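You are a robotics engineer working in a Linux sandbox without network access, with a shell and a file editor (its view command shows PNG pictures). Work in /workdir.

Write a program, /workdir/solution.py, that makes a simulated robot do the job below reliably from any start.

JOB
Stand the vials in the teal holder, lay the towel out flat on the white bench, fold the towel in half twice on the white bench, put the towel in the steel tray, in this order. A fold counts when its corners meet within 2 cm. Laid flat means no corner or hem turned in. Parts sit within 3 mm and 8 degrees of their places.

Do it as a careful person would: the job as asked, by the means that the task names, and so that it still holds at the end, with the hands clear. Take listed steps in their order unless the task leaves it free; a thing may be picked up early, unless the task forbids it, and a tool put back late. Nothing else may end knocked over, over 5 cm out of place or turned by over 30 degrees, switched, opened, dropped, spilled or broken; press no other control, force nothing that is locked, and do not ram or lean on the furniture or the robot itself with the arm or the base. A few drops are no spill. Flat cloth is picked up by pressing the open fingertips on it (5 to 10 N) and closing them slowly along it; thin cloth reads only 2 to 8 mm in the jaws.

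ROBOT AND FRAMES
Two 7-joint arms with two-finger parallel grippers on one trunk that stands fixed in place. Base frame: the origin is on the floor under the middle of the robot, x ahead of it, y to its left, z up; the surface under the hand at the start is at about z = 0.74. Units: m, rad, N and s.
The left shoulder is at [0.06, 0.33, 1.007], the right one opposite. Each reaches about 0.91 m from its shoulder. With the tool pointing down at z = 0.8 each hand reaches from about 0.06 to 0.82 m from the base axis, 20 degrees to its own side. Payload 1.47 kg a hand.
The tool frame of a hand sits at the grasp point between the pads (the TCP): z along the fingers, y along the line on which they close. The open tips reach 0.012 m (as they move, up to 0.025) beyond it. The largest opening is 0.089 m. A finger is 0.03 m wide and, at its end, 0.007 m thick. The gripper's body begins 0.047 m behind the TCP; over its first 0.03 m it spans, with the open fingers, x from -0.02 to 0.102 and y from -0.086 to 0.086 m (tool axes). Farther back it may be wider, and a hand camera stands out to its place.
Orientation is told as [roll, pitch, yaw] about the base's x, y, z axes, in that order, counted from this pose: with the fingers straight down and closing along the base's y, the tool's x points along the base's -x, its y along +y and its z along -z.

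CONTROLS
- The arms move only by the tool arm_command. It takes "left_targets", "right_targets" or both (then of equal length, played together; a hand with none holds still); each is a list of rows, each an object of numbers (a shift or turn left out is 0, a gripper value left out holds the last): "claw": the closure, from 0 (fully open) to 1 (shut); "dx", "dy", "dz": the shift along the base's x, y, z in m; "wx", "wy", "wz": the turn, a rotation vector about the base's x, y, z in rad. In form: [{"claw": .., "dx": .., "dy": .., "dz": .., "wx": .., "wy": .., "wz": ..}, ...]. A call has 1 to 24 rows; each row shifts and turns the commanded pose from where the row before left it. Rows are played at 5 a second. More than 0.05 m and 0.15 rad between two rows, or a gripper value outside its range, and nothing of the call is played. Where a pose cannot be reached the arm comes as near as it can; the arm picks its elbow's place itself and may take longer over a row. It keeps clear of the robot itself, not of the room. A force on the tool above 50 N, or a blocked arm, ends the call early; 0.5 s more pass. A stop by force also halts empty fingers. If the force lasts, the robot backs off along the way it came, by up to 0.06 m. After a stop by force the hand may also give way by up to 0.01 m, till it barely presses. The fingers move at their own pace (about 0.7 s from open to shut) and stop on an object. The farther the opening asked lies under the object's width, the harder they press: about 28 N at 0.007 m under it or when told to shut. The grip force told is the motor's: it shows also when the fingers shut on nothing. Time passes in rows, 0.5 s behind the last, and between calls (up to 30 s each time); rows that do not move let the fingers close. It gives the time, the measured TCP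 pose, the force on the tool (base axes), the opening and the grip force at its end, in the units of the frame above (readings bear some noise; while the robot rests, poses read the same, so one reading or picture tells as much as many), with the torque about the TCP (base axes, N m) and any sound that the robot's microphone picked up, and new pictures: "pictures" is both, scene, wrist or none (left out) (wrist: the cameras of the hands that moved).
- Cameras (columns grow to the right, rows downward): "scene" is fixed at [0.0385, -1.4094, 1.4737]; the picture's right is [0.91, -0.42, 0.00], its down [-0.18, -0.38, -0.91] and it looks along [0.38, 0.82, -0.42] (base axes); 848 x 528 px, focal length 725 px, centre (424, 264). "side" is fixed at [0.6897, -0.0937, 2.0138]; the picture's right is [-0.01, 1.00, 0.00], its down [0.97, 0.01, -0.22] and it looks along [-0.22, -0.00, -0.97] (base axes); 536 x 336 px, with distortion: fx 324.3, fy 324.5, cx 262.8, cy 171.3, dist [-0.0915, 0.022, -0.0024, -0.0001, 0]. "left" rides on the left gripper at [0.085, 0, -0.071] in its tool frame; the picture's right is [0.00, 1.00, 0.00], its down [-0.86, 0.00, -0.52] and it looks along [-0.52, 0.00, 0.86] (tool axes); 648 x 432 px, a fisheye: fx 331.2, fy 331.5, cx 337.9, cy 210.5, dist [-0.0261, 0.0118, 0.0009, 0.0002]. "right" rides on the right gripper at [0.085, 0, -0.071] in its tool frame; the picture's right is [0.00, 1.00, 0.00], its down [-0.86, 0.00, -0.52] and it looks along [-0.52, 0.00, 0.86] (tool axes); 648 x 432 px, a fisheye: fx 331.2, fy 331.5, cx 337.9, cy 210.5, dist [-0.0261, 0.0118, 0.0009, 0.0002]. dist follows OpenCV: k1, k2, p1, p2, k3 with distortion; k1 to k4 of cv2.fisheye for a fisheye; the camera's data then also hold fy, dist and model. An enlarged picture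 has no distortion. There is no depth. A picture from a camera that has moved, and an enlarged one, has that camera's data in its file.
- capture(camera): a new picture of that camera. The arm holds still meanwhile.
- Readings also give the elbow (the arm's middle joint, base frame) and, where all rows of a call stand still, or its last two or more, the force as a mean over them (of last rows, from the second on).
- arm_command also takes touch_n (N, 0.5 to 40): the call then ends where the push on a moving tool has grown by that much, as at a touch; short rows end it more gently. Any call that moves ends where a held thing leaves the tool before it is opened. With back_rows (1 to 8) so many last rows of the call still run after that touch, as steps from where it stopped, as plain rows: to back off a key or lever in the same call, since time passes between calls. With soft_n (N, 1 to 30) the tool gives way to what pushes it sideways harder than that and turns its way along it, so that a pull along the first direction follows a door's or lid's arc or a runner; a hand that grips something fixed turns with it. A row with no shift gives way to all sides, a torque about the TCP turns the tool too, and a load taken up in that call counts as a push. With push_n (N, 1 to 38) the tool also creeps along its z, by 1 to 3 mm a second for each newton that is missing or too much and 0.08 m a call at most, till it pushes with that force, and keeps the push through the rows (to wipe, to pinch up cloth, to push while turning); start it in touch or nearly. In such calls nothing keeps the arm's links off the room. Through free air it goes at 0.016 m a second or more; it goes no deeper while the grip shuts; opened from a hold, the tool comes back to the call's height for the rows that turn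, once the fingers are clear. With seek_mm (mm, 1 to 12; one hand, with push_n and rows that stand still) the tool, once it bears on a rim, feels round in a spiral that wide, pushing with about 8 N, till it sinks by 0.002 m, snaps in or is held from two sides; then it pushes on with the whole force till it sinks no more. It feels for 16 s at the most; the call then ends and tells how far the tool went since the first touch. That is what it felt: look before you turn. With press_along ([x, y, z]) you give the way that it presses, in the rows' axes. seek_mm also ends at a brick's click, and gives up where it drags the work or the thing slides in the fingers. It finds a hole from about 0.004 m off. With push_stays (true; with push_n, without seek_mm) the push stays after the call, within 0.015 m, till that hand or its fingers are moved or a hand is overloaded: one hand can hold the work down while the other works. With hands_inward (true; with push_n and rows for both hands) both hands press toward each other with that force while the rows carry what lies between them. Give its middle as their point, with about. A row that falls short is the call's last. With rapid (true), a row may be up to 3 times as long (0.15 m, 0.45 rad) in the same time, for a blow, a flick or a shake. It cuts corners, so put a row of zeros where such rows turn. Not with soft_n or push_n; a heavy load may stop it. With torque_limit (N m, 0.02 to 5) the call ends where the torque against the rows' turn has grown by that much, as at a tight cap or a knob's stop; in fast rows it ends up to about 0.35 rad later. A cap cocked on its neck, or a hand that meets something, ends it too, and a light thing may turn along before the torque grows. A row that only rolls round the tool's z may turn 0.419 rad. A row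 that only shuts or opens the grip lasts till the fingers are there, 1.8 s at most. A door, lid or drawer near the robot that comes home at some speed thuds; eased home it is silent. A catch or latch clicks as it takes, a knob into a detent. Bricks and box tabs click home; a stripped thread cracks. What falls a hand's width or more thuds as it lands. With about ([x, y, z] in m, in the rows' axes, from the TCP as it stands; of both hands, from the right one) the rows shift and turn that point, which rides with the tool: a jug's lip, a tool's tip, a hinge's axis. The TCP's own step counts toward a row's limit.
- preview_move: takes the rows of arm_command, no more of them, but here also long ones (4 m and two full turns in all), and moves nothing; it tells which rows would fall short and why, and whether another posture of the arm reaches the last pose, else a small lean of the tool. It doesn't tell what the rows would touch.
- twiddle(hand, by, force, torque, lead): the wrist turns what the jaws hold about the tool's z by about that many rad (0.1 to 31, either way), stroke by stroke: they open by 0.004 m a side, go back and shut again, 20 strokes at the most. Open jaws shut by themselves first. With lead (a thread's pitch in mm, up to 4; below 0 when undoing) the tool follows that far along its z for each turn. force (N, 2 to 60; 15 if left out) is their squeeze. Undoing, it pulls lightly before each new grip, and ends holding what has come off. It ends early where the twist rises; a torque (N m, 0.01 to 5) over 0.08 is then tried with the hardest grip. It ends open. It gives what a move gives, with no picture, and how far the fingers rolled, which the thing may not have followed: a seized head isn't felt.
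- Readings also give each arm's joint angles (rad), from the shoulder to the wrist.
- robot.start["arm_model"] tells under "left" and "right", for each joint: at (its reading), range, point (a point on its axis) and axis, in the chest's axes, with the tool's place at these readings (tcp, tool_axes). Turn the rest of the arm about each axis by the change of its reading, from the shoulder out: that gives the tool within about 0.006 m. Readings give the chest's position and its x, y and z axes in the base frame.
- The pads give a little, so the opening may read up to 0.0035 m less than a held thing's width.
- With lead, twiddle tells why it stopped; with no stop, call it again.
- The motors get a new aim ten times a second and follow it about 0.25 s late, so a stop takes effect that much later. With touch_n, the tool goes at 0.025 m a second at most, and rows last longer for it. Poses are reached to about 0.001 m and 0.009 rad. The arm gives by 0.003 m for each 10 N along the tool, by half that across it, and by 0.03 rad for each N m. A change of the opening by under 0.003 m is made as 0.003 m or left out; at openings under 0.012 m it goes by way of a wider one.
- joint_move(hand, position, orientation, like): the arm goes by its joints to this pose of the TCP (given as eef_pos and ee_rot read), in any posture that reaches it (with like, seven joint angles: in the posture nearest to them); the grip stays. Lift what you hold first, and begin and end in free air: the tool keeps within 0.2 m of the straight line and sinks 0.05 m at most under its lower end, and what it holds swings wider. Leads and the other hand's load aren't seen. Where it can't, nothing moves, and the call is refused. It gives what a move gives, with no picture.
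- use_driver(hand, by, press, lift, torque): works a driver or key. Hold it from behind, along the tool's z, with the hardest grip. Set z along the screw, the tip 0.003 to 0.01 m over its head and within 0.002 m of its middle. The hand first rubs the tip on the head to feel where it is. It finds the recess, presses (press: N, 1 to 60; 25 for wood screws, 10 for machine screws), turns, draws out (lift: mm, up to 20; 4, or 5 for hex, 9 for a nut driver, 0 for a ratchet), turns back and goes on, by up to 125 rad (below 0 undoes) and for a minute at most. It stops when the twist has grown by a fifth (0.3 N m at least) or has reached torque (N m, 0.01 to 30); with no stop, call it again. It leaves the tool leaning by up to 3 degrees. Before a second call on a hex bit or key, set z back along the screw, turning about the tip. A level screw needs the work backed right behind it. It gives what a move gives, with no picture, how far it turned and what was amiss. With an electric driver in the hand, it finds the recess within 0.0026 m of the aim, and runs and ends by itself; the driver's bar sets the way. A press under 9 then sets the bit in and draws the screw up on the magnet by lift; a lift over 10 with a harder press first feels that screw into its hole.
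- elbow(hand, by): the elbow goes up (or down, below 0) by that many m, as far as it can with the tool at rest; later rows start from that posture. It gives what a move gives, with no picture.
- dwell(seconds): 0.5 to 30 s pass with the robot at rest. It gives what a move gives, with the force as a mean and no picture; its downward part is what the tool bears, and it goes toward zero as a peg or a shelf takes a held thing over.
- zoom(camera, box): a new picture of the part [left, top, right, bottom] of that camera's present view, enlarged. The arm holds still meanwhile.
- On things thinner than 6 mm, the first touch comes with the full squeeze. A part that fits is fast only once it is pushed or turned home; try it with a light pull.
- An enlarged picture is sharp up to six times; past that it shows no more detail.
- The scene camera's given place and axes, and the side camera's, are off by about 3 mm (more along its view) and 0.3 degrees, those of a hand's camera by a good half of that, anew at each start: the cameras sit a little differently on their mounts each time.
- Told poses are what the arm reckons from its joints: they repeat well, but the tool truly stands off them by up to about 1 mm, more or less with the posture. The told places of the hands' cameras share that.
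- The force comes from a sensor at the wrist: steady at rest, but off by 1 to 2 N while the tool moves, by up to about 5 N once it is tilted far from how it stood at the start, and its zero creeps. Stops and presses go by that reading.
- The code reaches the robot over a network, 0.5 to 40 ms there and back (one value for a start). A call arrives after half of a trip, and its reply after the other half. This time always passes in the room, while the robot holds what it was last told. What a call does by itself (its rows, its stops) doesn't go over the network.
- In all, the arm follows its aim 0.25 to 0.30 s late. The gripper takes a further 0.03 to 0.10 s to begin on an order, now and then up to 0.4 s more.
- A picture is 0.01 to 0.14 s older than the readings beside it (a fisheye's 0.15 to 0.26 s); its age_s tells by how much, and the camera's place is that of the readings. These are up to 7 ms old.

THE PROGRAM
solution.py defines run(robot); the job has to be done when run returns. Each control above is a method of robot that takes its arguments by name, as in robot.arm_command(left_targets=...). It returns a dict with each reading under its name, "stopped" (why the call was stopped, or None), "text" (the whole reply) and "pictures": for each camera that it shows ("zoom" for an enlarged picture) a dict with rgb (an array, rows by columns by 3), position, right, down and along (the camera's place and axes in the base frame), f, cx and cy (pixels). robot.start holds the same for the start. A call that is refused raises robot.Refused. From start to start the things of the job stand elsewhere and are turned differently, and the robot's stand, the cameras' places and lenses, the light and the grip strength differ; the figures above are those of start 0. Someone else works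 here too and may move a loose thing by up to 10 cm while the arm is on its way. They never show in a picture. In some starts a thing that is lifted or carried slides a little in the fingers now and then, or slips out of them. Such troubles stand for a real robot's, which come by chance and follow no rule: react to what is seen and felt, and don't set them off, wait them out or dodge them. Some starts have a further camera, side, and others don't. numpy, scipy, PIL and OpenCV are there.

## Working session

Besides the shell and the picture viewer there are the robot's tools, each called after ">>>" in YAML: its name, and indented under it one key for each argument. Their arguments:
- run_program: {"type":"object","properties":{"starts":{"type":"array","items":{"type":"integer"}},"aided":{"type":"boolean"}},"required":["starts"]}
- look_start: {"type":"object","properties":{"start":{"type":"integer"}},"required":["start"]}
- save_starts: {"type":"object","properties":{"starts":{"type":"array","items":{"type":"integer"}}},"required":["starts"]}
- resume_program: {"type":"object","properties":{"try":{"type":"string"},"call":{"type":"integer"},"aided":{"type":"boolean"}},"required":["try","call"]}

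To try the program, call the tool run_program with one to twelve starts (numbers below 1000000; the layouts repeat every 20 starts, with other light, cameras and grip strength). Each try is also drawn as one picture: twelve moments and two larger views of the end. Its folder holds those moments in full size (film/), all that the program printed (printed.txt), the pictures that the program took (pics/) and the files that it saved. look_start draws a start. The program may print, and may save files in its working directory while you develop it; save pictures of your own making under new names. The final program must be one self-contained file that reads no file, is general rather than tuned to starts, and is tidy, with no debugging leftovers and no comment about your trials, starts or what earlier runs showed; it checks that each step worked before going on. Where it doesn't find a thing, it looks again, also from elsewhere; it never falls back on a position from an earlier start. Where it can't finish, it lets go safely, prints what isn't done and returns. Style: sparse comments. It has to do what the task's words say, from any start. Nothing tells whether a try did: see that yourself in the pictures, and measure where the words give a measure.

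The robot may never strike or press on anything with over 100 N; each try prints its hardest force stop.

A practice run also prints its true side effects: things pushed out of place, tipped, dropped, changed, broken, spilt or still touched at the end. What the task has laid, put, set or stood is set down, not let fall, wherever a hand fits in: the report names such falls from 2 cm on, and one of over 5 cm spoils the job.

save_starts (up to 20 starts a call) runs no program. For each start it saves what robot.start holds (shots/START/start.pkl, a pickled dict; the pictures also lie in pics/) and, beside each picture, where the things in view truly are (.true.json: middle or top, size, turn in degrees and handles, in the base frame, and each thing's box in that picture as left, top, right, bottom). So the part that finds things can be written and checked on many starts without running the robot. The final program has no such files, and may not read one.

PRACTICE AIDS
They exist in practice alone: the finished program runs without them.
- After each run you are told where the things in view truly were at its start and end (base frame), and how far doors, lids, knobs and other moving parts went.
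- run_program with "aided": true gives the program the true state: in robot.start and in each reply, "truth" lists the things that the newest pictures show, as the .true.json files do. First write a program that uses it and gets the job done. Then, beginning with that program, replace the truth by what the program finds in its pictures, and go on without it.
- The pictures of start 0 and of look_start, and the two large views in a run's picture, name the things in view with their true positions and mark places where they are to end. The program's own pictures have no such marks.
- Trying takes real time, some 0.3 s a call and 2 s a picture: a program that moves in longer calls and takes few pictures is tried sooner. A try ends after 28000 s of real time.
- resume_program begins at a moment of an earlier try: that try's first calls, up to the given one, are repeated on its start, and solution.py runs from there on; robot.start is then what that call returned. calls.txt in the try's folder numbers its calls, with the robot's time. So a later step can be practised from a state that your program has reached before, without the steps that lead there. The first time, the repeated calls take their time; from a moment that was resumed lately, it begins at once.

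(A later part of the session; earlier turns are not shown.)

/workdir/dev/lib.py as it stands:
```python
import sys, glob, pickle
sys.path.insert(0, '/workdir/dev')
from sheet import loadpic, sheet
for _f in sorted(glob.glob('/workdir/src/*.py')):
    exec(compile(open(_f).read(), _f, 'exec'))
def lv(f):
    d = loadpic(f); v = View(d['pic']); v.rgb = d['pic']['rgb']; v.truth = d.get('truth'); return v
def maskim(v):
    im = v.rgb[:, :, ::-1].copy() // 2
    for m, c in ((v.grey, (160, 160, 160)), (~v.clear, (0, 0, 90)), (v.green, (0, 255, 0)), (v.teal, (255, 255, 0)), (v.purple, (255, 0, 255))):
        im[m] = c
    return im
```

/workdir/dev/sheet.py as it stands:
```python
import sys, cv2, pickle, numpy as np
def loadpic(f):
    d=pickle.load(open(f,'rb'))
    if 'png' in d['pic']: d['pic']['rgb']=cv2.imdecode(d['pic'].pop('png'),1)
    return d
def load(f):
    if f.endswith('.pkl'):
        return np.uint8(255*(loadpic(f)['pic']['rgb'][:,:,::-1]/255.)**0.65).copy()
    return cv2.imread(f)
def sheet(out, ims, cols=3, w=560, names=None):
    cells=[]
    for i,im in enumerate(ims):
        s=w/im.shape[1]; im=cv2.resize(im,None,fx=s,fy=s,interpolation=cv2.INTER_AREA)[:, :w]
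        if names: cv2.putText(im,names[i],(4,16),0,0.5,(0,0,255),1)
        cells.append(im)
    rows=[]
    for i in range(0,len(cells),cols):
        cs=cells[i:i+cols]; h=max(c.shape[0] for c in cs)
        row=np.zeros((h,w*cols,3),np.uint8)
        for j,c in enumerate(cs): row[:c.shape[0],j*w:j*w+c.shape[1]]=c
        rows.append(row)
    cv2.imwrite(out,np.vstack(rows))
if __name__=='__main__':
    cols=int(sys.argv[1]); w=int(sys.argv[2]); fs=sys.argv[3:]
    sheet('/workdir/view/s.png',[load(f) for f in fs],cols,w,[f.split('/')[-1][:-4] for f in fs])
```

```bash
cd /workdir && cat src/c_find.py; cat src/e_job.py
```

```text
def box_round(points):
    centre, size, angle = cv2.minAreaRect(np.float32(points))
    axis, half = along(np.radians(angle)), np.array(size) / 2
    return Box(np.array(centre), axis, half) if half[0] > half[1] else Box(np.array(centre), across(axis), half[::-1])


def nearest(points, target, within=np.inf):
    best = min(points, key=lambda p: norm(p - target), default=None)
    return best if best is not None and norm(best - target) < within else None


def steepest(views, xy):
    return min(views, key=lambda view: norm(view.origin[:2] - xy) / (view.origin[2] - BENCH_Z))


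def find_caps(view):
    """The axes of upright vials. A cap's far edge belongs to its top, its near edge to its side."""
    caps = []
    for outline in view.outlines(view.purple, CAP_TOP_Z):
        away = unit(outline.mean(0) - view.origin[:2])
        u, v = outline @ away, outline @ across(away)
        radius = np.ptp(v) / 2
        if 0.6 * CAP_RADIUS < radius < 1.5 * CAP_RADIUS and np.ptp(u) > 1.5 * radius:
            caps.append((u.max() - radius) * away + (v.min() + radius) * across(away))
    return caps


def find_holder(view):
    for outline in view.outlines(view.teal, HOLDER_TOP_Z):
        cells = grid(box_round(outline).centre, along(0.0), (0.1, 0.1), 0.001)
        solid = np.minimum(view.sample(view.teal, cells, HOLDER_TOP_Z), view.sample(view.teal, cells, BENCH_Z + 0.008)) > 0.5
        if solid.sum() > 2000:
            box = box_round(cells[solid])
            if (abs(box.half - HOLDER_HALF) < 0.009).all():
                return box._replace(half=HOLDER_HALF)
    return None


def find_holes(view, near, half=0.09, cell=0.0005):
    """The holder's empty holes: rings that are darker inside than outside all the way round."""
    cells = grid(near, along(0.0), (half, half), cell)
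    shade = np.log(view.sample(view.level, cells, HOLDER_TOP_Z) + 0.03)
    teal = view.sample(view.teal, cells, HOLDER_TOP_Z)
    offsets = grid(np.zeros(2), along(0.0), (0.012, 0.012), cell)
    radius = np.linalg.norm(offsets, axis=2)

    def ring(image, inner, outer):
        kernel = np.float32((radius >= inner) & (radius < outer))
        return cv2.filter2D(image, -1, kernel / kernel.sum())

    shade = np.maximum(shade, ring(shade, 0.008, 0.011) - 0.3)
    score = ring(shade, HOLE_RADIUS, HOLE_RADIUS + 0.002) - ring(shade, HOLE_RADIUS - 0.002, HOLE_RADIUS)
    score[(ring(teal, 0.008, 0.011) < 0.85) | (ring(teal, 0.0, HOLE_RADIUS) < 0.3)] = 0
    peaks = (score > 0.1) & (score == cv2.dilate(score, np.ones((41, 41), np.uint8)))
    return list(cells[peaks])


def find_tray(view, holder, known):
    """The tray hangs on one of the holder's long sides: the one where three rims show."""
    def rims(tray):
        contrast = []
        for out in (tray.axis, across(tray.axis), -across(tray.axis)):
            strip = grid(tray.centre + TRAY_HALF * out, out, (0.02, 0.09), 0.001)
            contrast.append(np.median(np.ptp(view.sample(view.level, strip, TRAY_RIM_Z - 0.01), axis=0)))
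        floor = grid(tray.centre, tray.axis, (0.09, 0.09), 0.01)
        return np.minimum(contrast, 0.2).sum() * view.sample(view.grey, floor, TRAY_FLOOR_Z).mean()

    sides = across(holder.axis), -across(holder.axis)
    trays = [Box(holder.centre + HOLDER_TO_TRAY * side, side, np.full(2, TRAY_HALF)) for side in sides]
    return max(trays, key=(lambda tray: tray.axis @ known.axis) if known else rims)


CELL = 0.002
PLAN = grid(np.array([0.56, 0.0]), along(0.0), (0.44, 0.72), CELL)
Corner = namedtuple("Corner", "p out angle")
Strip = namedtuple("Strip", "near far")


def on_plan(image, xy):
    index = np.clip(np.rint((xy - PLAN[0, 0]) / CELL).astype(int), 0, np.array(image.shape) - 1)
    return image[index[..., 0], index[..., 1]]


def mosaic(views, masks, z):
    """Masks of several views on one plan of the bench, and which part of the plan was seen."""
    total = weight = 0.0
    for view, mask in zip(views, masks):
        cast = view.sample(np.dstack([mask & view.clear, view.clear]), PLAN, z)
        nearness = (((PLAN - view.origin[:2]) ** 2).sum(2) + 0.05) ** -3
        total, weight = total + nearness * cast[..., 0], weight + nearness * cast[..., 1]
    return total > 0.5 * weight, weight > 0


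class Cloth:
    """The towel's outline from above, anticlockwise."""

    def __init__(self, outline, whole):
        self.outline, self.whole = outline, whole
        self.box = box_round(outline)
        self.share = area(outline) / TOWEL ** 2
        self.quad = self.fit_quad()
        self.sides = np.linalg.norm(np.roll(self.quad, -1, 0) - self.quad, axis=1)
        self.missing = np.array([np.linalg.norm(outline - p, axis=1).min() for p in self.quad])

    def fit_quad(self):
        """The corners in which lines through the four edges meet."""
        corners, lines = self.box.corners(), []
        self.ragged = 0.0
        for a, b in zip(corners, np.roll(corners, -1, 0)):
            u, v = Box(a, unit(b - a), None).local(self.outline).T
            edge = (abs(u / norm(b - a) - 0.5) < 0.38) & (v < 0.5 * self.box.half.min())
            slope, offset = np.polyfit(u[edge], v[edge], 1) if edge.sum() > 9 else (0.0, 0.0)
            self.ragged = max(self.ragged, np.max(abs(v - slope * u - offset)[edge], initial=0.0))
            normal = across(unit(b - a)) - np.clip(slope, -0.4, 0.4) * unit(b - a)
            lines.append(np.r_[normal, normal @ a + offset])
        pairs = np.stack([np.roll(lines, 1, 0), lines], 1)
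        return np.linalg.solve(pairs[..., :2], pairs[..., 2:])[..., 0]

    def misfit(self, length, width):
        """How far the outline is from a rectangle of that size."""
        sides = min(abs(self.sides - size * 2).max() for size in ([length, width], [width, length]))
        return max(sides, self.ragged, self.missing.max() - 0.004)

    def edge(self, out):
        """The two ends of the edge that faces that way."""
        i = np.argmax((self.quad + np.roll(self.quad, -1, 0)) @ out)
        return self.quad[i], self.quad[(i + 1) % 4]

    def corners(self):
        """The outline's sharp outer points."""
        before, after = (np.roll(self.outline, k, 0) - self.outline for k in (13, -13))
        angles = (np.arctan2(before[:, 1], before[:, 0]) - np.arctan2(after[:, 1], after[:, 0])) % (2 * np.pi)
        found = []
        for i in np.argsort(angles):
            if angles[i] > 2.6:
                break
            if all(norm(self.outline[i] - c.p) > 0.035 for c in found):
                body = self.outline[np.linalg.norm(self.outline - self.outline[i], axis=1) < 0.045]
                found.append(Corner(self.outline[i], unit(self.outline[i] - body.mean(0)), angles[i]))
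        return found


def find_towel(views, z=CLOTH_Z):
    green, seen = mosaic(views, [view.green for view in views], z)
    green = cv2.medianBlur(np.uint8(shrunk(grown(green, 1), 1)), 3)
    contour = max(cv2.findContours(green, cv2.RETR_EXTERNAL, cv2.CHAIN_APPROX_NONE)[0], key=cv2.contourArea, default=None)
    if contour is None or cv2.contourArea(contour) * CELL ** 2 < 0.06 * TOWEL ** 2:
        return None
    outline = PLAN[contour[:, 0, 1], contour[:, 0, 0]]
    if cv2.contourArea(np.float32(outline), True) < 0:
        outline = outline[::-1]
    tangents = np.roll(outline, -2, 0) - np.roll(outline, 2, 0)
    outline = outline + tangents[:, ::-1] * [0.15, -0.15]
    return Cloth(outline, on_plan(shrunk(seen, 3), outline).mean() > 0.98)


def find_clutter(views):
    """Where the plan shows anything but bare bench top or towel: things, edges, the seam to the next bench."""
    def marked(view):
        level = np.uint8(np.clip(view.level * 170, 0, 255))
        marks = ~view.grey | (view.level < 0.4) | (level < 0.85 * cv2.medianBlur(level, 15))
        return grown(marks, 1) & ~grown(shrunk(view.green, 2) | ~view.clear, 16)

    clutter, seen = mosaic(views, [marked(view) for view in views], BENCH_Z)
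    return clutter | ~seen


def find_edge(view, middle, out, half_length, reach=0.035):
    """How far beyond a point the towel ends along a direction; None if its edge does not show there."""
    strip = grid(middle, out, (reach, half_length), 0.0005)
    green, clear = np.moveaxis(view.sample(np.dstack([view.green, view.clear]), strip, CLOTH_Z), 2, 0)
    balance = np.cumsum((2 * green - 1) * clear, axis=0)
    shows = (balance.max(0) > 10) & (balance.max(0) - balance[-1] > 10)
    return np.median(balance.argmax(0)[shows] + 1) * 0.0005 - reach if shows.mean() > 0.5 else None


def find_corner(view, corner, out, outer):
    """A square corner seen from close by, where the edges facing out and outer meet."""
    shifts = [find_edge(view, corner - 0.03 * b, a, 0.015) for a, b in ((out, outer), (outer, out))]
    return None if None in shifts else corner + shifts[0] * out + shifts[1] * outer


def find_strip(view, middle, way):
    """The towel folded once, with its crease on the right; the crease's near end may be hidden."""
    left = across(way)
    near, far, crease = corners = [find_corner(view, middle + TOWEL / 2 * u + TOWEL / 4 * v, u, v)
                                   for u, v in ((-way, left), (way, left), (way, -left))]
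    print('strip', corners)
    if any(corner is None for corner in corners):
        return None
    return Strip(near, far) if max(abs(norm(far - near) - TOWEL), abs(norm(far - crease) - TOWEL / 2)) < FOLD_SLACK else None


def find_middle(view, middle, outer):
    """The middle of a full-length edge seen from close by; None if the edge has moved along itself."""
    ends = [find_edge(view, middle - 0.02 * outer + TOWEL / 2 * way, way, 0.012) for way in (across(outer), -across(outer))]
    depth = find_edge(view, middle, outer, 0.03)
    print('middle', ends, depth)
    ends = [end for end in ends if end is not None]
    if depth is None or not ends or not -0.02 < max(ends) < 0.013:
        return None
    return middle + depth * outer


def find_tip(view, tip, out):
    cells = grid(tip, out, (0.03, 0.02), 0.001)
    points = cells[shrunk(view.sample(view.green, cells, CLOTH_Z + 0.003) > 0.5, 1)]
    if len(points) < 60:
        return None
    depth = (points - tip) @ out
    end = points[depth > depth.max() - 0.015].mean(0)
    return end + (depth.max() + 0.002 - (end - tip) @ out) * out if depth.max() < 0.025 else None


class Bench:
    """What the hands' cameras have seen of the workplace."""

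    LOOKOUTS = ((0.30, 0.22), (0.48, 0.16), (0.42, 0.45))

    def __init__(self, arms):
        self.arms = arms
        self.views = []
        self.holder = self.tray = self.rack = None

    @staticmethod
    def lookout(hand, xy):
        p = at(xy, LOOK_Z)
        yaw = SIDE[hand] * max(0.0, SIDE[hand] * azimuth(hand, p) + 0.3)
        return Pose(p, yaw, -0.15 * along(yaw), 0.016)

    def surveys(self):
        """Yields both hands' views from one lookout after another."""
        for x, y in self.LOOKOUTS:
            self.arms.park({hand: self.lookout(hand, (x, SIDE[hand] * y)) for hand in HANDS})
            self.views = [self.arms.look(hand) for hand in HANDS]
            self.note_holder(self.views)
            yield self.views

    def stand_aside(self, hand):
        self.arms.park({hand: self.lookout(hand, (0.38, SIDE[hand] * 0.62))})

    def note_holder(self, views):
        found = {view: find_holder(view) for view in views}
        views = [view for view in views if found[view]]
        if views:
            view = steepest(views, found[views[0]].centre)
            self.holder, self.tray = found[view], find_tray(view, found[view], self.tray)
        return bool(views)


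class Vials:
    """Takes the vials to the holder one by one."""

    OPEN = 0.036

    def __init__(self, arms, bench):
        self.arms, self.bench = arms, bench
        self.total = 0

    def run(self):
        for _ in range(7):
            loose, holes, housed = self.take_stock()
            print('stock', loose, holes, housed)
            if not loose:
                if housed < max(self.total, 1):
                    raise Failed("a vial is nowhere to be seen")
                return
            if not holes:
                raise Failed("the holder has no free hole")
            loose.sort(key=lambda cap: norm(cap - self.bench.holder.centre))
            holes.sort(key=lambda hole: -norm(hole - loose[0]))
            hand = min(HANDS, key=lambda h: max(norm(p - shoulder(h)[:2]) for p in loose + holes))
            self.bench.stand_aside(OTHER[hand])
            for i, (cap, hole) in enumerate(zip(loose, holes)):
                foot_z = self.clear_height(cap, hole, loose[i + 1:] + self.housed)
                if not (self.pick(hand, cap, foot_z) and self.place(hand, hole, foot_z)):
                    break
        raise Failed("the vials would not all go into the holder")

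    def take_stock(self):
        """The vials outside the holder, its free holes, and how many vials stand in it."""
        bench = self.bench
        for views in bench.surveys():
            if bench.holder is None:
                continue
            seen = sorted(((norm(cap - view.origin[:2]), cap) for view in views for cap in find_caps(view)), key=lambda s: s[0])
            caps = []
            for _, cap in seen:
                if nearest(caps, cap, 0.03) is None:
                    caps.append(cap)
            loose = [cap for cap in caps if bench.holder.gap(cap) > -0.005]
            holes = find_holes(steepest(views, bench.holder.centre), bench.holder.centre)
            if bench.rack is None and loose:
                axis = box_round(loose).axis if len(loose) > 1 else along(np.pi / 2)
                bench.rack = Box(np.mean(loose, 0), axis, RACK_HALF)
            self.total = max(self.total, len(caps))
            if bool(loose) == bool(holes):
                break
        if bench.holder is None:
            raise Failed("the teal holder is nowhere to be seen")
        self.housed = [cap for cap in caps if bench.holder.gap(cap) <= -0.005]
        return loose, holes, len(caps) - len(loose)

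    def clear_height(self, start, end, caps):
        """How high the vial's foot has to travel to pass over what is on the way."""
        way = Box((start + end) / 2, unit(end - start), np.array([norm(end - start) / 2, 0.03]))
        cells = grid(*way, 0.005)
        towel = any(view.sample(view.green, cells, TRAY_RIM_Z).mean() > 0.003 for view in self.bench.views)
        return CAP_TOP_Z + 0.03 if towel or any(way.gap(cap) < 0 for cap in caps) else TRAY_RIM_Z + 0.012

    def pick(self, hand, cap, foot_z):
        arms = self.arms
        side = self.bench.rack.axis * np.sign(self.bench.rack.axis @ (cap - shoulder(hand)[:2]))
        yaw = yaw_for(hand, cap, side)
        for lean in np.arange(0.0, 0.6, 0.05)[:, None] * side:
            hover = tips_at(at(cap, CAP_TOP_Z + 0.05), yaw, lean, self.OPEN)
            if stretch(hand, hover) < STRETCH_LIMIT:
                break
        arms.go({hand: [hover._replace(p=hover.p - at(0.04 * side, -0.03)), hover, hover]})
        cap = nearest(find_caps(arms.look(hand)), cap, 0.02)
        print('cap', cap, lean)
        if cap is None:
            return False
        heights = (CAP_TOP_Z + 0.015, CAP_TOP_Z - CAP_GRIP)
        down = [tips_at(at(cap + 0.01 * lean, z), yaw, lean, 2 * CAP_RADIUS)._replace(width=self.OPEN) for z in heights]
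        arms.sync([hand])
        arms.go({hand: down}, step=0.02)
        arms.go({hand: arms.shifted(hand, width=0.0)})
        self.foot = arms.axes(hand).T @ (at(cap, CAP_TOP_Z - VIAL_LENGTH) - arms.position(hand)) * [1, 0, 1]
        self.home = cap
        if self.holding(hand):
            arms.go({hand: arms.shifted(hand, (foot_z - CAP_TOP_Z + VIAL_LENGTH) * UP)}, step=0.012)
        if not self.holding(hand):
            arms.go({hand: arms.shifted(hand, width=self.OPEN)})
            return False
        return True

    def holding(self, hand):
        return 0.008 < self.arms.width(hand) < 0.018

    def place(self, hand, hole, foot_z):
        arms, holder = self.arms, self.bench.holder
        held = arms.aim[hand]
        yaw = min((yaw_for(hand, hole, s * holder.axis) for s in (1, -1)), key=lambda y: abs(y - held.yaw))
        lean = norm(held.lean) * along(heading(held.lean) + yaw - held.yaw)

        def foot_at(xy, z):
            return Pose(at(xy, z) - tool_axes(yaw, lean) @ self.foot, yaw, lean)

        past = 0.02
        for _ in range(4):
            hover = foot_at(hole + past * along(yaw), foot_z)
            arms.rise(hover.p[2], [hand])
            arms.go({hand: [hover, hover]}, step=0.035)
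            if not self.holding(hand):
                return False
            found = nearest(find_holes(arms.look(hand), hole, 0.13), hole)
            print('hole', found)
            if found is not None and past > 0 and norm(found - hole) < 0.015:
                return self.insert(hand, foot_at(found, CAP_TOP_Z - VIAL_LENGTH))
            hole, past = (hole, -0.08) if found is None else (found, 0.02)
            foot_z = CAP_TOP_Z + 0.015
        raise Failed('moved')

    def insert(self, hand, seat):
        arms = self.arms

        def above(height):
            return seat._replace(p=seat.p + height * UP)

        arms.sync([hand])
        arms.go({hand: [above(arms.aim[hand].p[2] - seat.p[2]), above(0.03), above(0.03)]}, step=0.02)
        arms.sync([hand])
        for _ in range(3):
            arms.go({hand: [above(min(0.027, arms.aim[hand].p[2] - seat.p[2])), above(0.001)]}, step=0.003, touch_n=5.0)
            print('short', arms.position(hand) - seat.p)
            if arms.position(hand)[2] - seat.p[2] < 0.008:
                break
        else:
            arms.go({hand: [arms.aim[hand]] * 2}, push_n=6.0, seek_mm=5.0, press_along=[0, 0, -1])
        arms.go({hand: [arms.shifted(hand, width=self.OPEN), arms.shifted(hand, 0.06 * UP)]}, step=0.02)
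        return True
```

```bash
cd /workdir; cat dev/dbg.py; cat dev/story.py dev/peeks.py dev/flips.py
```

```text
import time as _time, json as _json
_L = []
def _log():
    if not _L: _L.append(open('log.txt', 'w', buffering=1))
    return _L[0]
say = print
def print(*a): say('  #', *a, file=_log())
class Spy:
    def __init__(s, robot):
        s._r = robot; s.start = robot.start; s.Refused = robot.Refused; s.n = 0; s.truth = robot.start.get('truth'); s.t0 = _time.time()
        if 'left_eef_pos' not in s.start:
            s.start = dict(s.start, **{k: v for k, v in robot.dwell(seconds=0.5).items() if k != 'pictures'}); s.n = 1
        s.log = _log(); s.pic = 0; s.limit = 1e9
    def towel(s):
        for t in s.truth or []:
            if t['name'] == 'towel': return t
    def corners(s): return np.array(s.towel()['own_corners'])
    def __getattr__(s, name):
        f = getattr(s._r, name)
        def g(**kw):
            if _time.time() - s.t0 > s.limit: raise Failed('dev time limit')
            t = _time.time(); r = f(**kw); s.n += 1
            if r.get('truth'): s.truth = r['truth']
            line = '%d %s %.0fs' % (s.n, name, _time.time() - t)
            if 'clock' in r:
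                line += ' t=%.1f' % r['clock']
                for h in HANDS:
                    if h + '_targets' in kw or name != 'arm_command':
                        line += ' %s n%d %s r%s F%s w%.4f g%.0f j7 %.2f' % (h[0].upper(), len(kw.get(h + '_targets', [])), r[h + '_eef_pos'], [round(v, 2) for v in r[h + '_ee_rot']], r[h + '_force'], r[h + '_grip_width'], r[h + '_grip_force'], r[h + '_joint angles'][6])
                line += ' ' + str({k: v for k, v in kw.items() if 'targets' not in k} or '')
                extra = [l for l in r['text'].split('\n') if not l.startswith(('left_', 'right_', 'chest', 'clock', 'left joints', 'right joints', 'stops so far'))]
                if extra: line += ' !! ' + ' | '.join(extra)[:300]
            else:
                line += ' ' + str({k: v for k, v in kw.items() if 'targets' not in k})
                if name == 'preview_move': line += r['text'][:400]
            for c, p in (r.get('pictures') or {}).items():
                import pickle
                q = dict(p); q['png'] = cv2.imencode('.png', q.pop('rgb'))[1]
                pickle.dump(dict(pic=q, truth=r.get('truth')), open('p%03d_%s.pkl' % (s.n, c), 'wb'))
                tw = [t for t in r.get('truth') or [] if t['name'] == 'towel']
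                if tw: line += ' %s open %s top %s' % (tw[0]['own_corners'], tw[0]['lies_open'], tw[0]['top_z'])
            s.log.write(line.replace(', ', ',') + '\n')
            return r
        return g

CYCLES = 4; ONCE = True; VARIANT = 9; FOLD_LEAN = 0.4; SWEEP = 0.0; PEEK = ()
def note(t):
    tw = t.arms.robot.towel()
    if tw:
        c = np.array(tw['own_corners']); d = [norm(c[i] - c[j]) for i in range(4) for j in range(i)]
        print('  TRUE n%d open %.2f top %.3f' % (t.arms.robot.n, tw['lies_open'], tw['top_z']), tw['own_corners'], 'd', (np.sort(d) * 1000).round().astype(int).tolist())
_scene = []
def peek(t, what):
    if what not in PEEK: return
    a = t.arms
    if what in ('hang', 'lying'):
        if not _scene: _scene.append(View(a.robot.start['pictures']['scene']) if 'scene' in (a.robot.start.get('pictures') or {}) else a.look('scene'))
        v = _scene[0]; p = (a.tips('left') + a.tips('right')) / 2; p[2] = (p[2] + .74) / 2
        R = max(0.15, 0.6 * norm(a.tips('left') - a.tips('right')), p[2] - .7)
        if what == 'lying': p = at(t.cloth.box.centre, .75); R = t.cloth.box.half.max() * 1.25
        u = v.project(p); k = R * v.focal[0] / norm(p - v.origin)
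        try: a.zoom('scene', [max(0, u[0] - 1.2 * k), max(0, u[1] - k), min(v.level.shape[1], u[0] + 1.2 * k), min(v.level.shape[0], u[1] + k)])
        except a.robot.Refused: pass
    if 'end' in PEEK:
        if not _scene: _scene.append(a.look('scene'))
        u = _scene[0].project(a.tips('right') - [0, 0, 0.005]); a.zoom('scene', [u[0] - 24, u[1] - 24, u[0] + 24, u[1] + 24])
        a.zoom('right', [338 - 60, 255 - 70, 338 + 60, 255 + 50])
    elif what in ('scooped', 'turned', 'entry', 'pat'): a.zoom('left', [338 - 200, 255 - 120, 338 + 200, 255 + 130])
    elif what not in ('hang', 'lying'):
        for h in HANDS: a.zoom(h, [338 - 150, 255 - 150, 338 + 150, 255 + 50])
    print('  peek', what, a.robot.n, [a.width(h) for h in HANDS]); note(t)

def setup(robot, ox=0.0, oy=0.0):
    """For resumed tries: the known furniture by hand."""
    np.set_printoptions(precision=4, suppress=True, legacy='1.25')
    r = Spy(robot); a = Arms(r); b = Bench(a); o = np.array([ox, oy])
    b.holder = Box(o + [.284, -.415], along(np.pi / 2), HOLDER_HALF); b.tray = Box(o + [.427, -.415], along(0), np.full(2, TRAY_HALF)); b.rack = Box(o + [.261, .195], along(np.pi / 2), RACK_HALF)
    t = Towel.__new__(Towel); t.arms = a; t.bench = b; t.cloth = None; t.shunned = []; t.fingers = Fingers(a); t.steps_done = 0; t.held_hem = -AHEAD
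    t.clutter = Box(o + [.543, -.105], along(0), np.array([.334, .489])).gap(PLAN) > 0
    return r, a, b, t
# story.py run-dirs : one row per run of plan-view mosaics at each two-camera look, with true corners
exec(open('/workdir/dev/lib.py').read())
import re, os
def plan_image(vs, centre=(0.53, 0.0), half=(0.3, 0.36), cell=0.003):
    g = grid(np.array(centre), along(0.0), half, cell); tot = 0; w = 1e-9
    for v in vs:
        c = v.sample(np.dstack([v.rgb, v.clear]), g, CLOTH_Z); n = (((g - v.origin[:2]) ** 2).sum(2) + 0.05) ** -8 * (c[..., 3] > 0.99)
        tot = tot + c[..., :3] * n[..., None]; w = w + n
    im = np.uint8(np.clip(255 * (tot / w[..., None] / 255) ** 0.75, 0, 255))[:, :, ::-1].copy()
    for t in vs[-1].truth or []:
        if t['name'] == 'towel':
            for i, p in enumerate(t['own_corners']):
                q = np.rint((p[:2] - g[0, 0]) / cell).astype(int); cv2.circle(im, (q[1], q[0]), 2, [(0,0,255),(255,0,0),(0,255,255),(255,0,255)][i], -1)
    return im
def looks(d):
    fs = sorted(glob.glob(d + '/p*_left.pkl')); out = []
    for f in fs:
        n = int(re.search(r'p(\d+)_left', f).group(1)); g = '%s/p%03d_right.pkl' % (d, n + 1)
        if os.path.exists(g) and pickle.load(open(f, 'rb'))['pic']['position'][2] > 1.1: out.append((n, f, g))
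    return out
if __name__ == '__main__':
    skip = int(os.environ.get('SKIP', 1)); cols = int(os.environ.get('COLS', 8)); ims = []; names = []
    for d in sys.argv[1:]:
        L = looks(d)[skip:][:int(os.environ.get('MAX', 99))]
        for n, f, g in L:
            vs = [lv(f), lv(g)]; c = find_towel(vs)
            ims.append(plan_image(vs, c.box.centre if c else (0.5, 0), (0.24, 0.28), 0.56 / (1920 // cols))); names.append(d.split('start')[-1] + ':%d' % (n + 1))
        while len(ims) % cols and not os.environ.get('PACK'): ims.append(np.zeros((9, 90, 3), np.uint8)); names.append('')
    sheet('/workdir/view/s.png', ims, cols, 1920 // cols, names)
# peeks.py kinds cols width dirs : zoom pictures of the given peek kinds (kind[:index])
import sys, re
sys.path.insert(0, '/workdir/dev')
from sheet import *
kinds = sys.argv[1].split(','); cols = int(sys.argv[2]); w = int(sys.argv[3]); ims = []; names = []
for d in sys.argv[4:]:
    P = re.findall(r'peek (\w+) (\d+)', open(d + '/log.txt').read())
    for k in kinds:
        k, i, back = (k.split(':') + ['0', '0'])[:3]
        ns = [int(n) for kk, n in P if kk == k]
        try:
            n = ns[int(i)] - int(back); ims.append(load('%s/p%03d_zoom.pkl' % (d, n))); names.append('%s:%d %s' % (d.split('start')[-1], n, k))
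        except (IndexError, OSError): pass
sheet('/workdir/view/s.png', ims, cols, w, names)
# flips.py dirs : fold 2 and stow in one line each (corner offsets: bottom pair, carried pair)
import sys, re, numpy as np
for d in sys.argv[1:]:
    try: L = [l.strip() for l in open(d + '/log.txt')]
    except OSError: continue
    out = [d.split('/')[-1].replace('_start', ':')]; stage = ''; last = None; order = np.arange(4); peek = ''
    for l in L:
        if '!!' in l and stage in ('fold_once', 'fold_again', 'stow') and 'as was asked' not in l[:0]: out.append('!%s %s' % (l.split()[0], l.split('!! ')[1][:28]))
        l = l[2:].strip()
        if l.startswith('VARIANT'): out.append('V' + l[8:])
        elif l.startswith('=='): stage = l[3:]; out.append('|')
        elif l.startswith('NOTE'): out.append(l[5])
        elif l.startswith(('DONE', 'FAILED')): out.append(l[:14])
        elif l.startswith('widths') and stage in ('fold_again', 'stow'): out.append('w' + ','.join('%.1f' % (1000 * x) for x in eval(l[7:])))
        elif l.startswith(('cloth', 'strip [')): last = l
        elif l.startswith('peek'): peek = l.split()[1]
        elif l.startswith('TRUE'):
            c = np.array(eval(re.search(r'\[\[.*?\]\]', l)[0])) * 1000; dd = eval(l.split(' d ')[1])
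            if peek == 'scooped': out.append('z%d,%d' % tuple(c[order][2:, 2] - 740))
            peek = ''
            if not last: continue
            m = re.search(r'ragged (\S+) sides \[(.*?)\] missing \[(.*?)\]', last); last = None
            if stage == 'fold_once': order = np.argsort(-c[:, 0]); out.append('D%d,%d' % tuple(dd[:2]))
            elif stage != 'spread' and m:
                s = np.array(m[2].split(), float) * 1000; c = c[order]
                out.append('s%d-%d r%d m%d D%d %s' % (s.min(), s.max(), 1000 * float(m[1]), 1000 * max(map(float, m[3].split())), dd[5], str((c - np.r_[c[:2, :2].mean(0), c[:, 2].min()]).round().astype(int).T.tolist()).replace(' ', '')))
    print(*out)
```

```bash
cd /workdir && python3 dev/flips.py runs/067*; COLS=8 python3 dev/story.py runs/067_start401 runs/067_start405 runs/067_start406 runs/067_start415 runs/067_start419
```

```text
067:400 V2 s128-215 r29 m9 D279 [[25,-25,98,48],[50,-50,104,218],[0,9,0,0]] | d h | D4,8 | z21,19 w2.9,2.5 !85 left hand out of reach,appro s178-183 r2 m4 D11 [[2,-2,1,-6],[1,-1,2,5],[1,0,6,8]] | w4.7 z7,9 w6.1,4.7 s176-184 r2 m5 D9 [[3,-3,5,-1],[0,0,-2,0],[0,0,3,6]] DONE
067:401 V1 s131-219 r28 m11 D279 [[25,-25,98,48],[50,-50,104,218],[0,9,0,0]] | d h s h FAILED the tow
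067:402 V2 s127-221 r29 m9 D279 [[25,-25,98,48],[50,-50,104,218],[0,9,0,0]] | d h | D9,9 | z16,21 w2.8,2.4 !85 left hand out of reach,appro s177-184 r3 m5 D9 [[3,-3,-1,-3],[1,-1,0,5],[1,0,5,7]] | w4.8 z6,8 w4.8,4.8 s174-191 r2 m8 D11 [[4,-4,4,1],[-1,1,-5,-1],[0,0,4,6]] DONE
067:404 V1 s129-215 r28 m10 D279 [[25,-25,98,48],[50,-50,104,218],[0,9,0,0]] | d h | D2,4 | z25,20 w2.7,2.4 !92 left hand out of reach,appro s173-184 r3 m5 D13 [[0,0,7,-1],[0,0,6,8],[0,2,8,10]] | w4.3 z9,11 w5.9,4.3 s178-183 r2 m6 D11 [[-3,3,4,-1],[3,-3,6,4],[0,0,7,8]] DONE
067:405 V2 s130-219 r30 m9 D279 [[25,-25,98,48],[50,-50,104,218],[0,9,0,0]] | d h h h FAILED the tow
067:406 V2 s129-211 r29 m8 D279 [[25,-25,98,48],[50,-50,104,218],[0,9,0,0]] | d d h h FAILED the tow
067:407 V2 s130-223 r29 m9 D279 [[25,-25,98,48],[50,-50,104,218],[0,9,0,0]] | d h h | D5,9 | z20,33 w3.1,2.3 !106 left hand out of reach,appro s178-184 r3 m5 D15 [[2,-2,-4,9],[-1,1,-1,-5],[0,0,14,9]] | w3.1 z16,10 w7.0,3.1 s179-185 r3 m10 D24 [[2,-2,-14,9],[1,-1,-11,-14],[0,1,12,7]] DONE
067:411 V1 s129-226 r30 m16 D279 [[25,-25,98,48],[50,-50,104,218],[0,9,0,0]] | d h h | D4,7 D4,7 FAILED the tow
067:415 V0 s123-225 r30 m19 D279 [[25,-25,98,48],[50,-50,104,218],[0,9,0,0]] | d h | D3,25 D3,25 FAILED the tow
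067:419 V2 s122-228 r28 m19 D279 [[25,-25,98,48],[50,-50,104,218],[0,9,0,0]] | d h | D7,9 | z26,19 w2.7,2.4 !87 left hand out of reach,appro !88 left hand out of reach,appro !89 left hand out of reach,appro !91 left hand out of reach,appro s127-302 r24 m49 D244 [[-5,5,239,222],[0,0,4,6],[0,0,0,8]] FAILED the tow
067:423 V1 s122-221 r27 m12 D279 [[25,-25,98,48],[50,-50,104,218],[0,9,0,0]] | d h h | D7,13 | z16,22 w3.1,2.3 !114 left hand out of reach,appro s173-181 r2 m6 D25 [[2,-2,-16,-6],[2,-2,-10,12],[2,0,6,6]] | w4.3 z7,8 w6.2,4.3 s176-184 r2 m6 D22 [[2,-2,-12,-2],[2,-2,-13,7],[2,0,6,8]] DONE
067:428 V1 s133-215 r29 m10 D279 [[25,-25,98,48],[50,-50,104,218],[0,9,0,0]] | d h h | D3,5 | z29,26 w2.7,2.3 !105 left hand out of reach,appro s179-185 r4 m5 D10 [[0,0,8,2],[0,0,-3,3],[0,2,1,5]] | w4.4 z3,8 w4.8,4.4 s173-184 r3 m10 D14 [[-2,2,8,2],[3,-3,-6,-2],[0,4,3,8]] DONE
```

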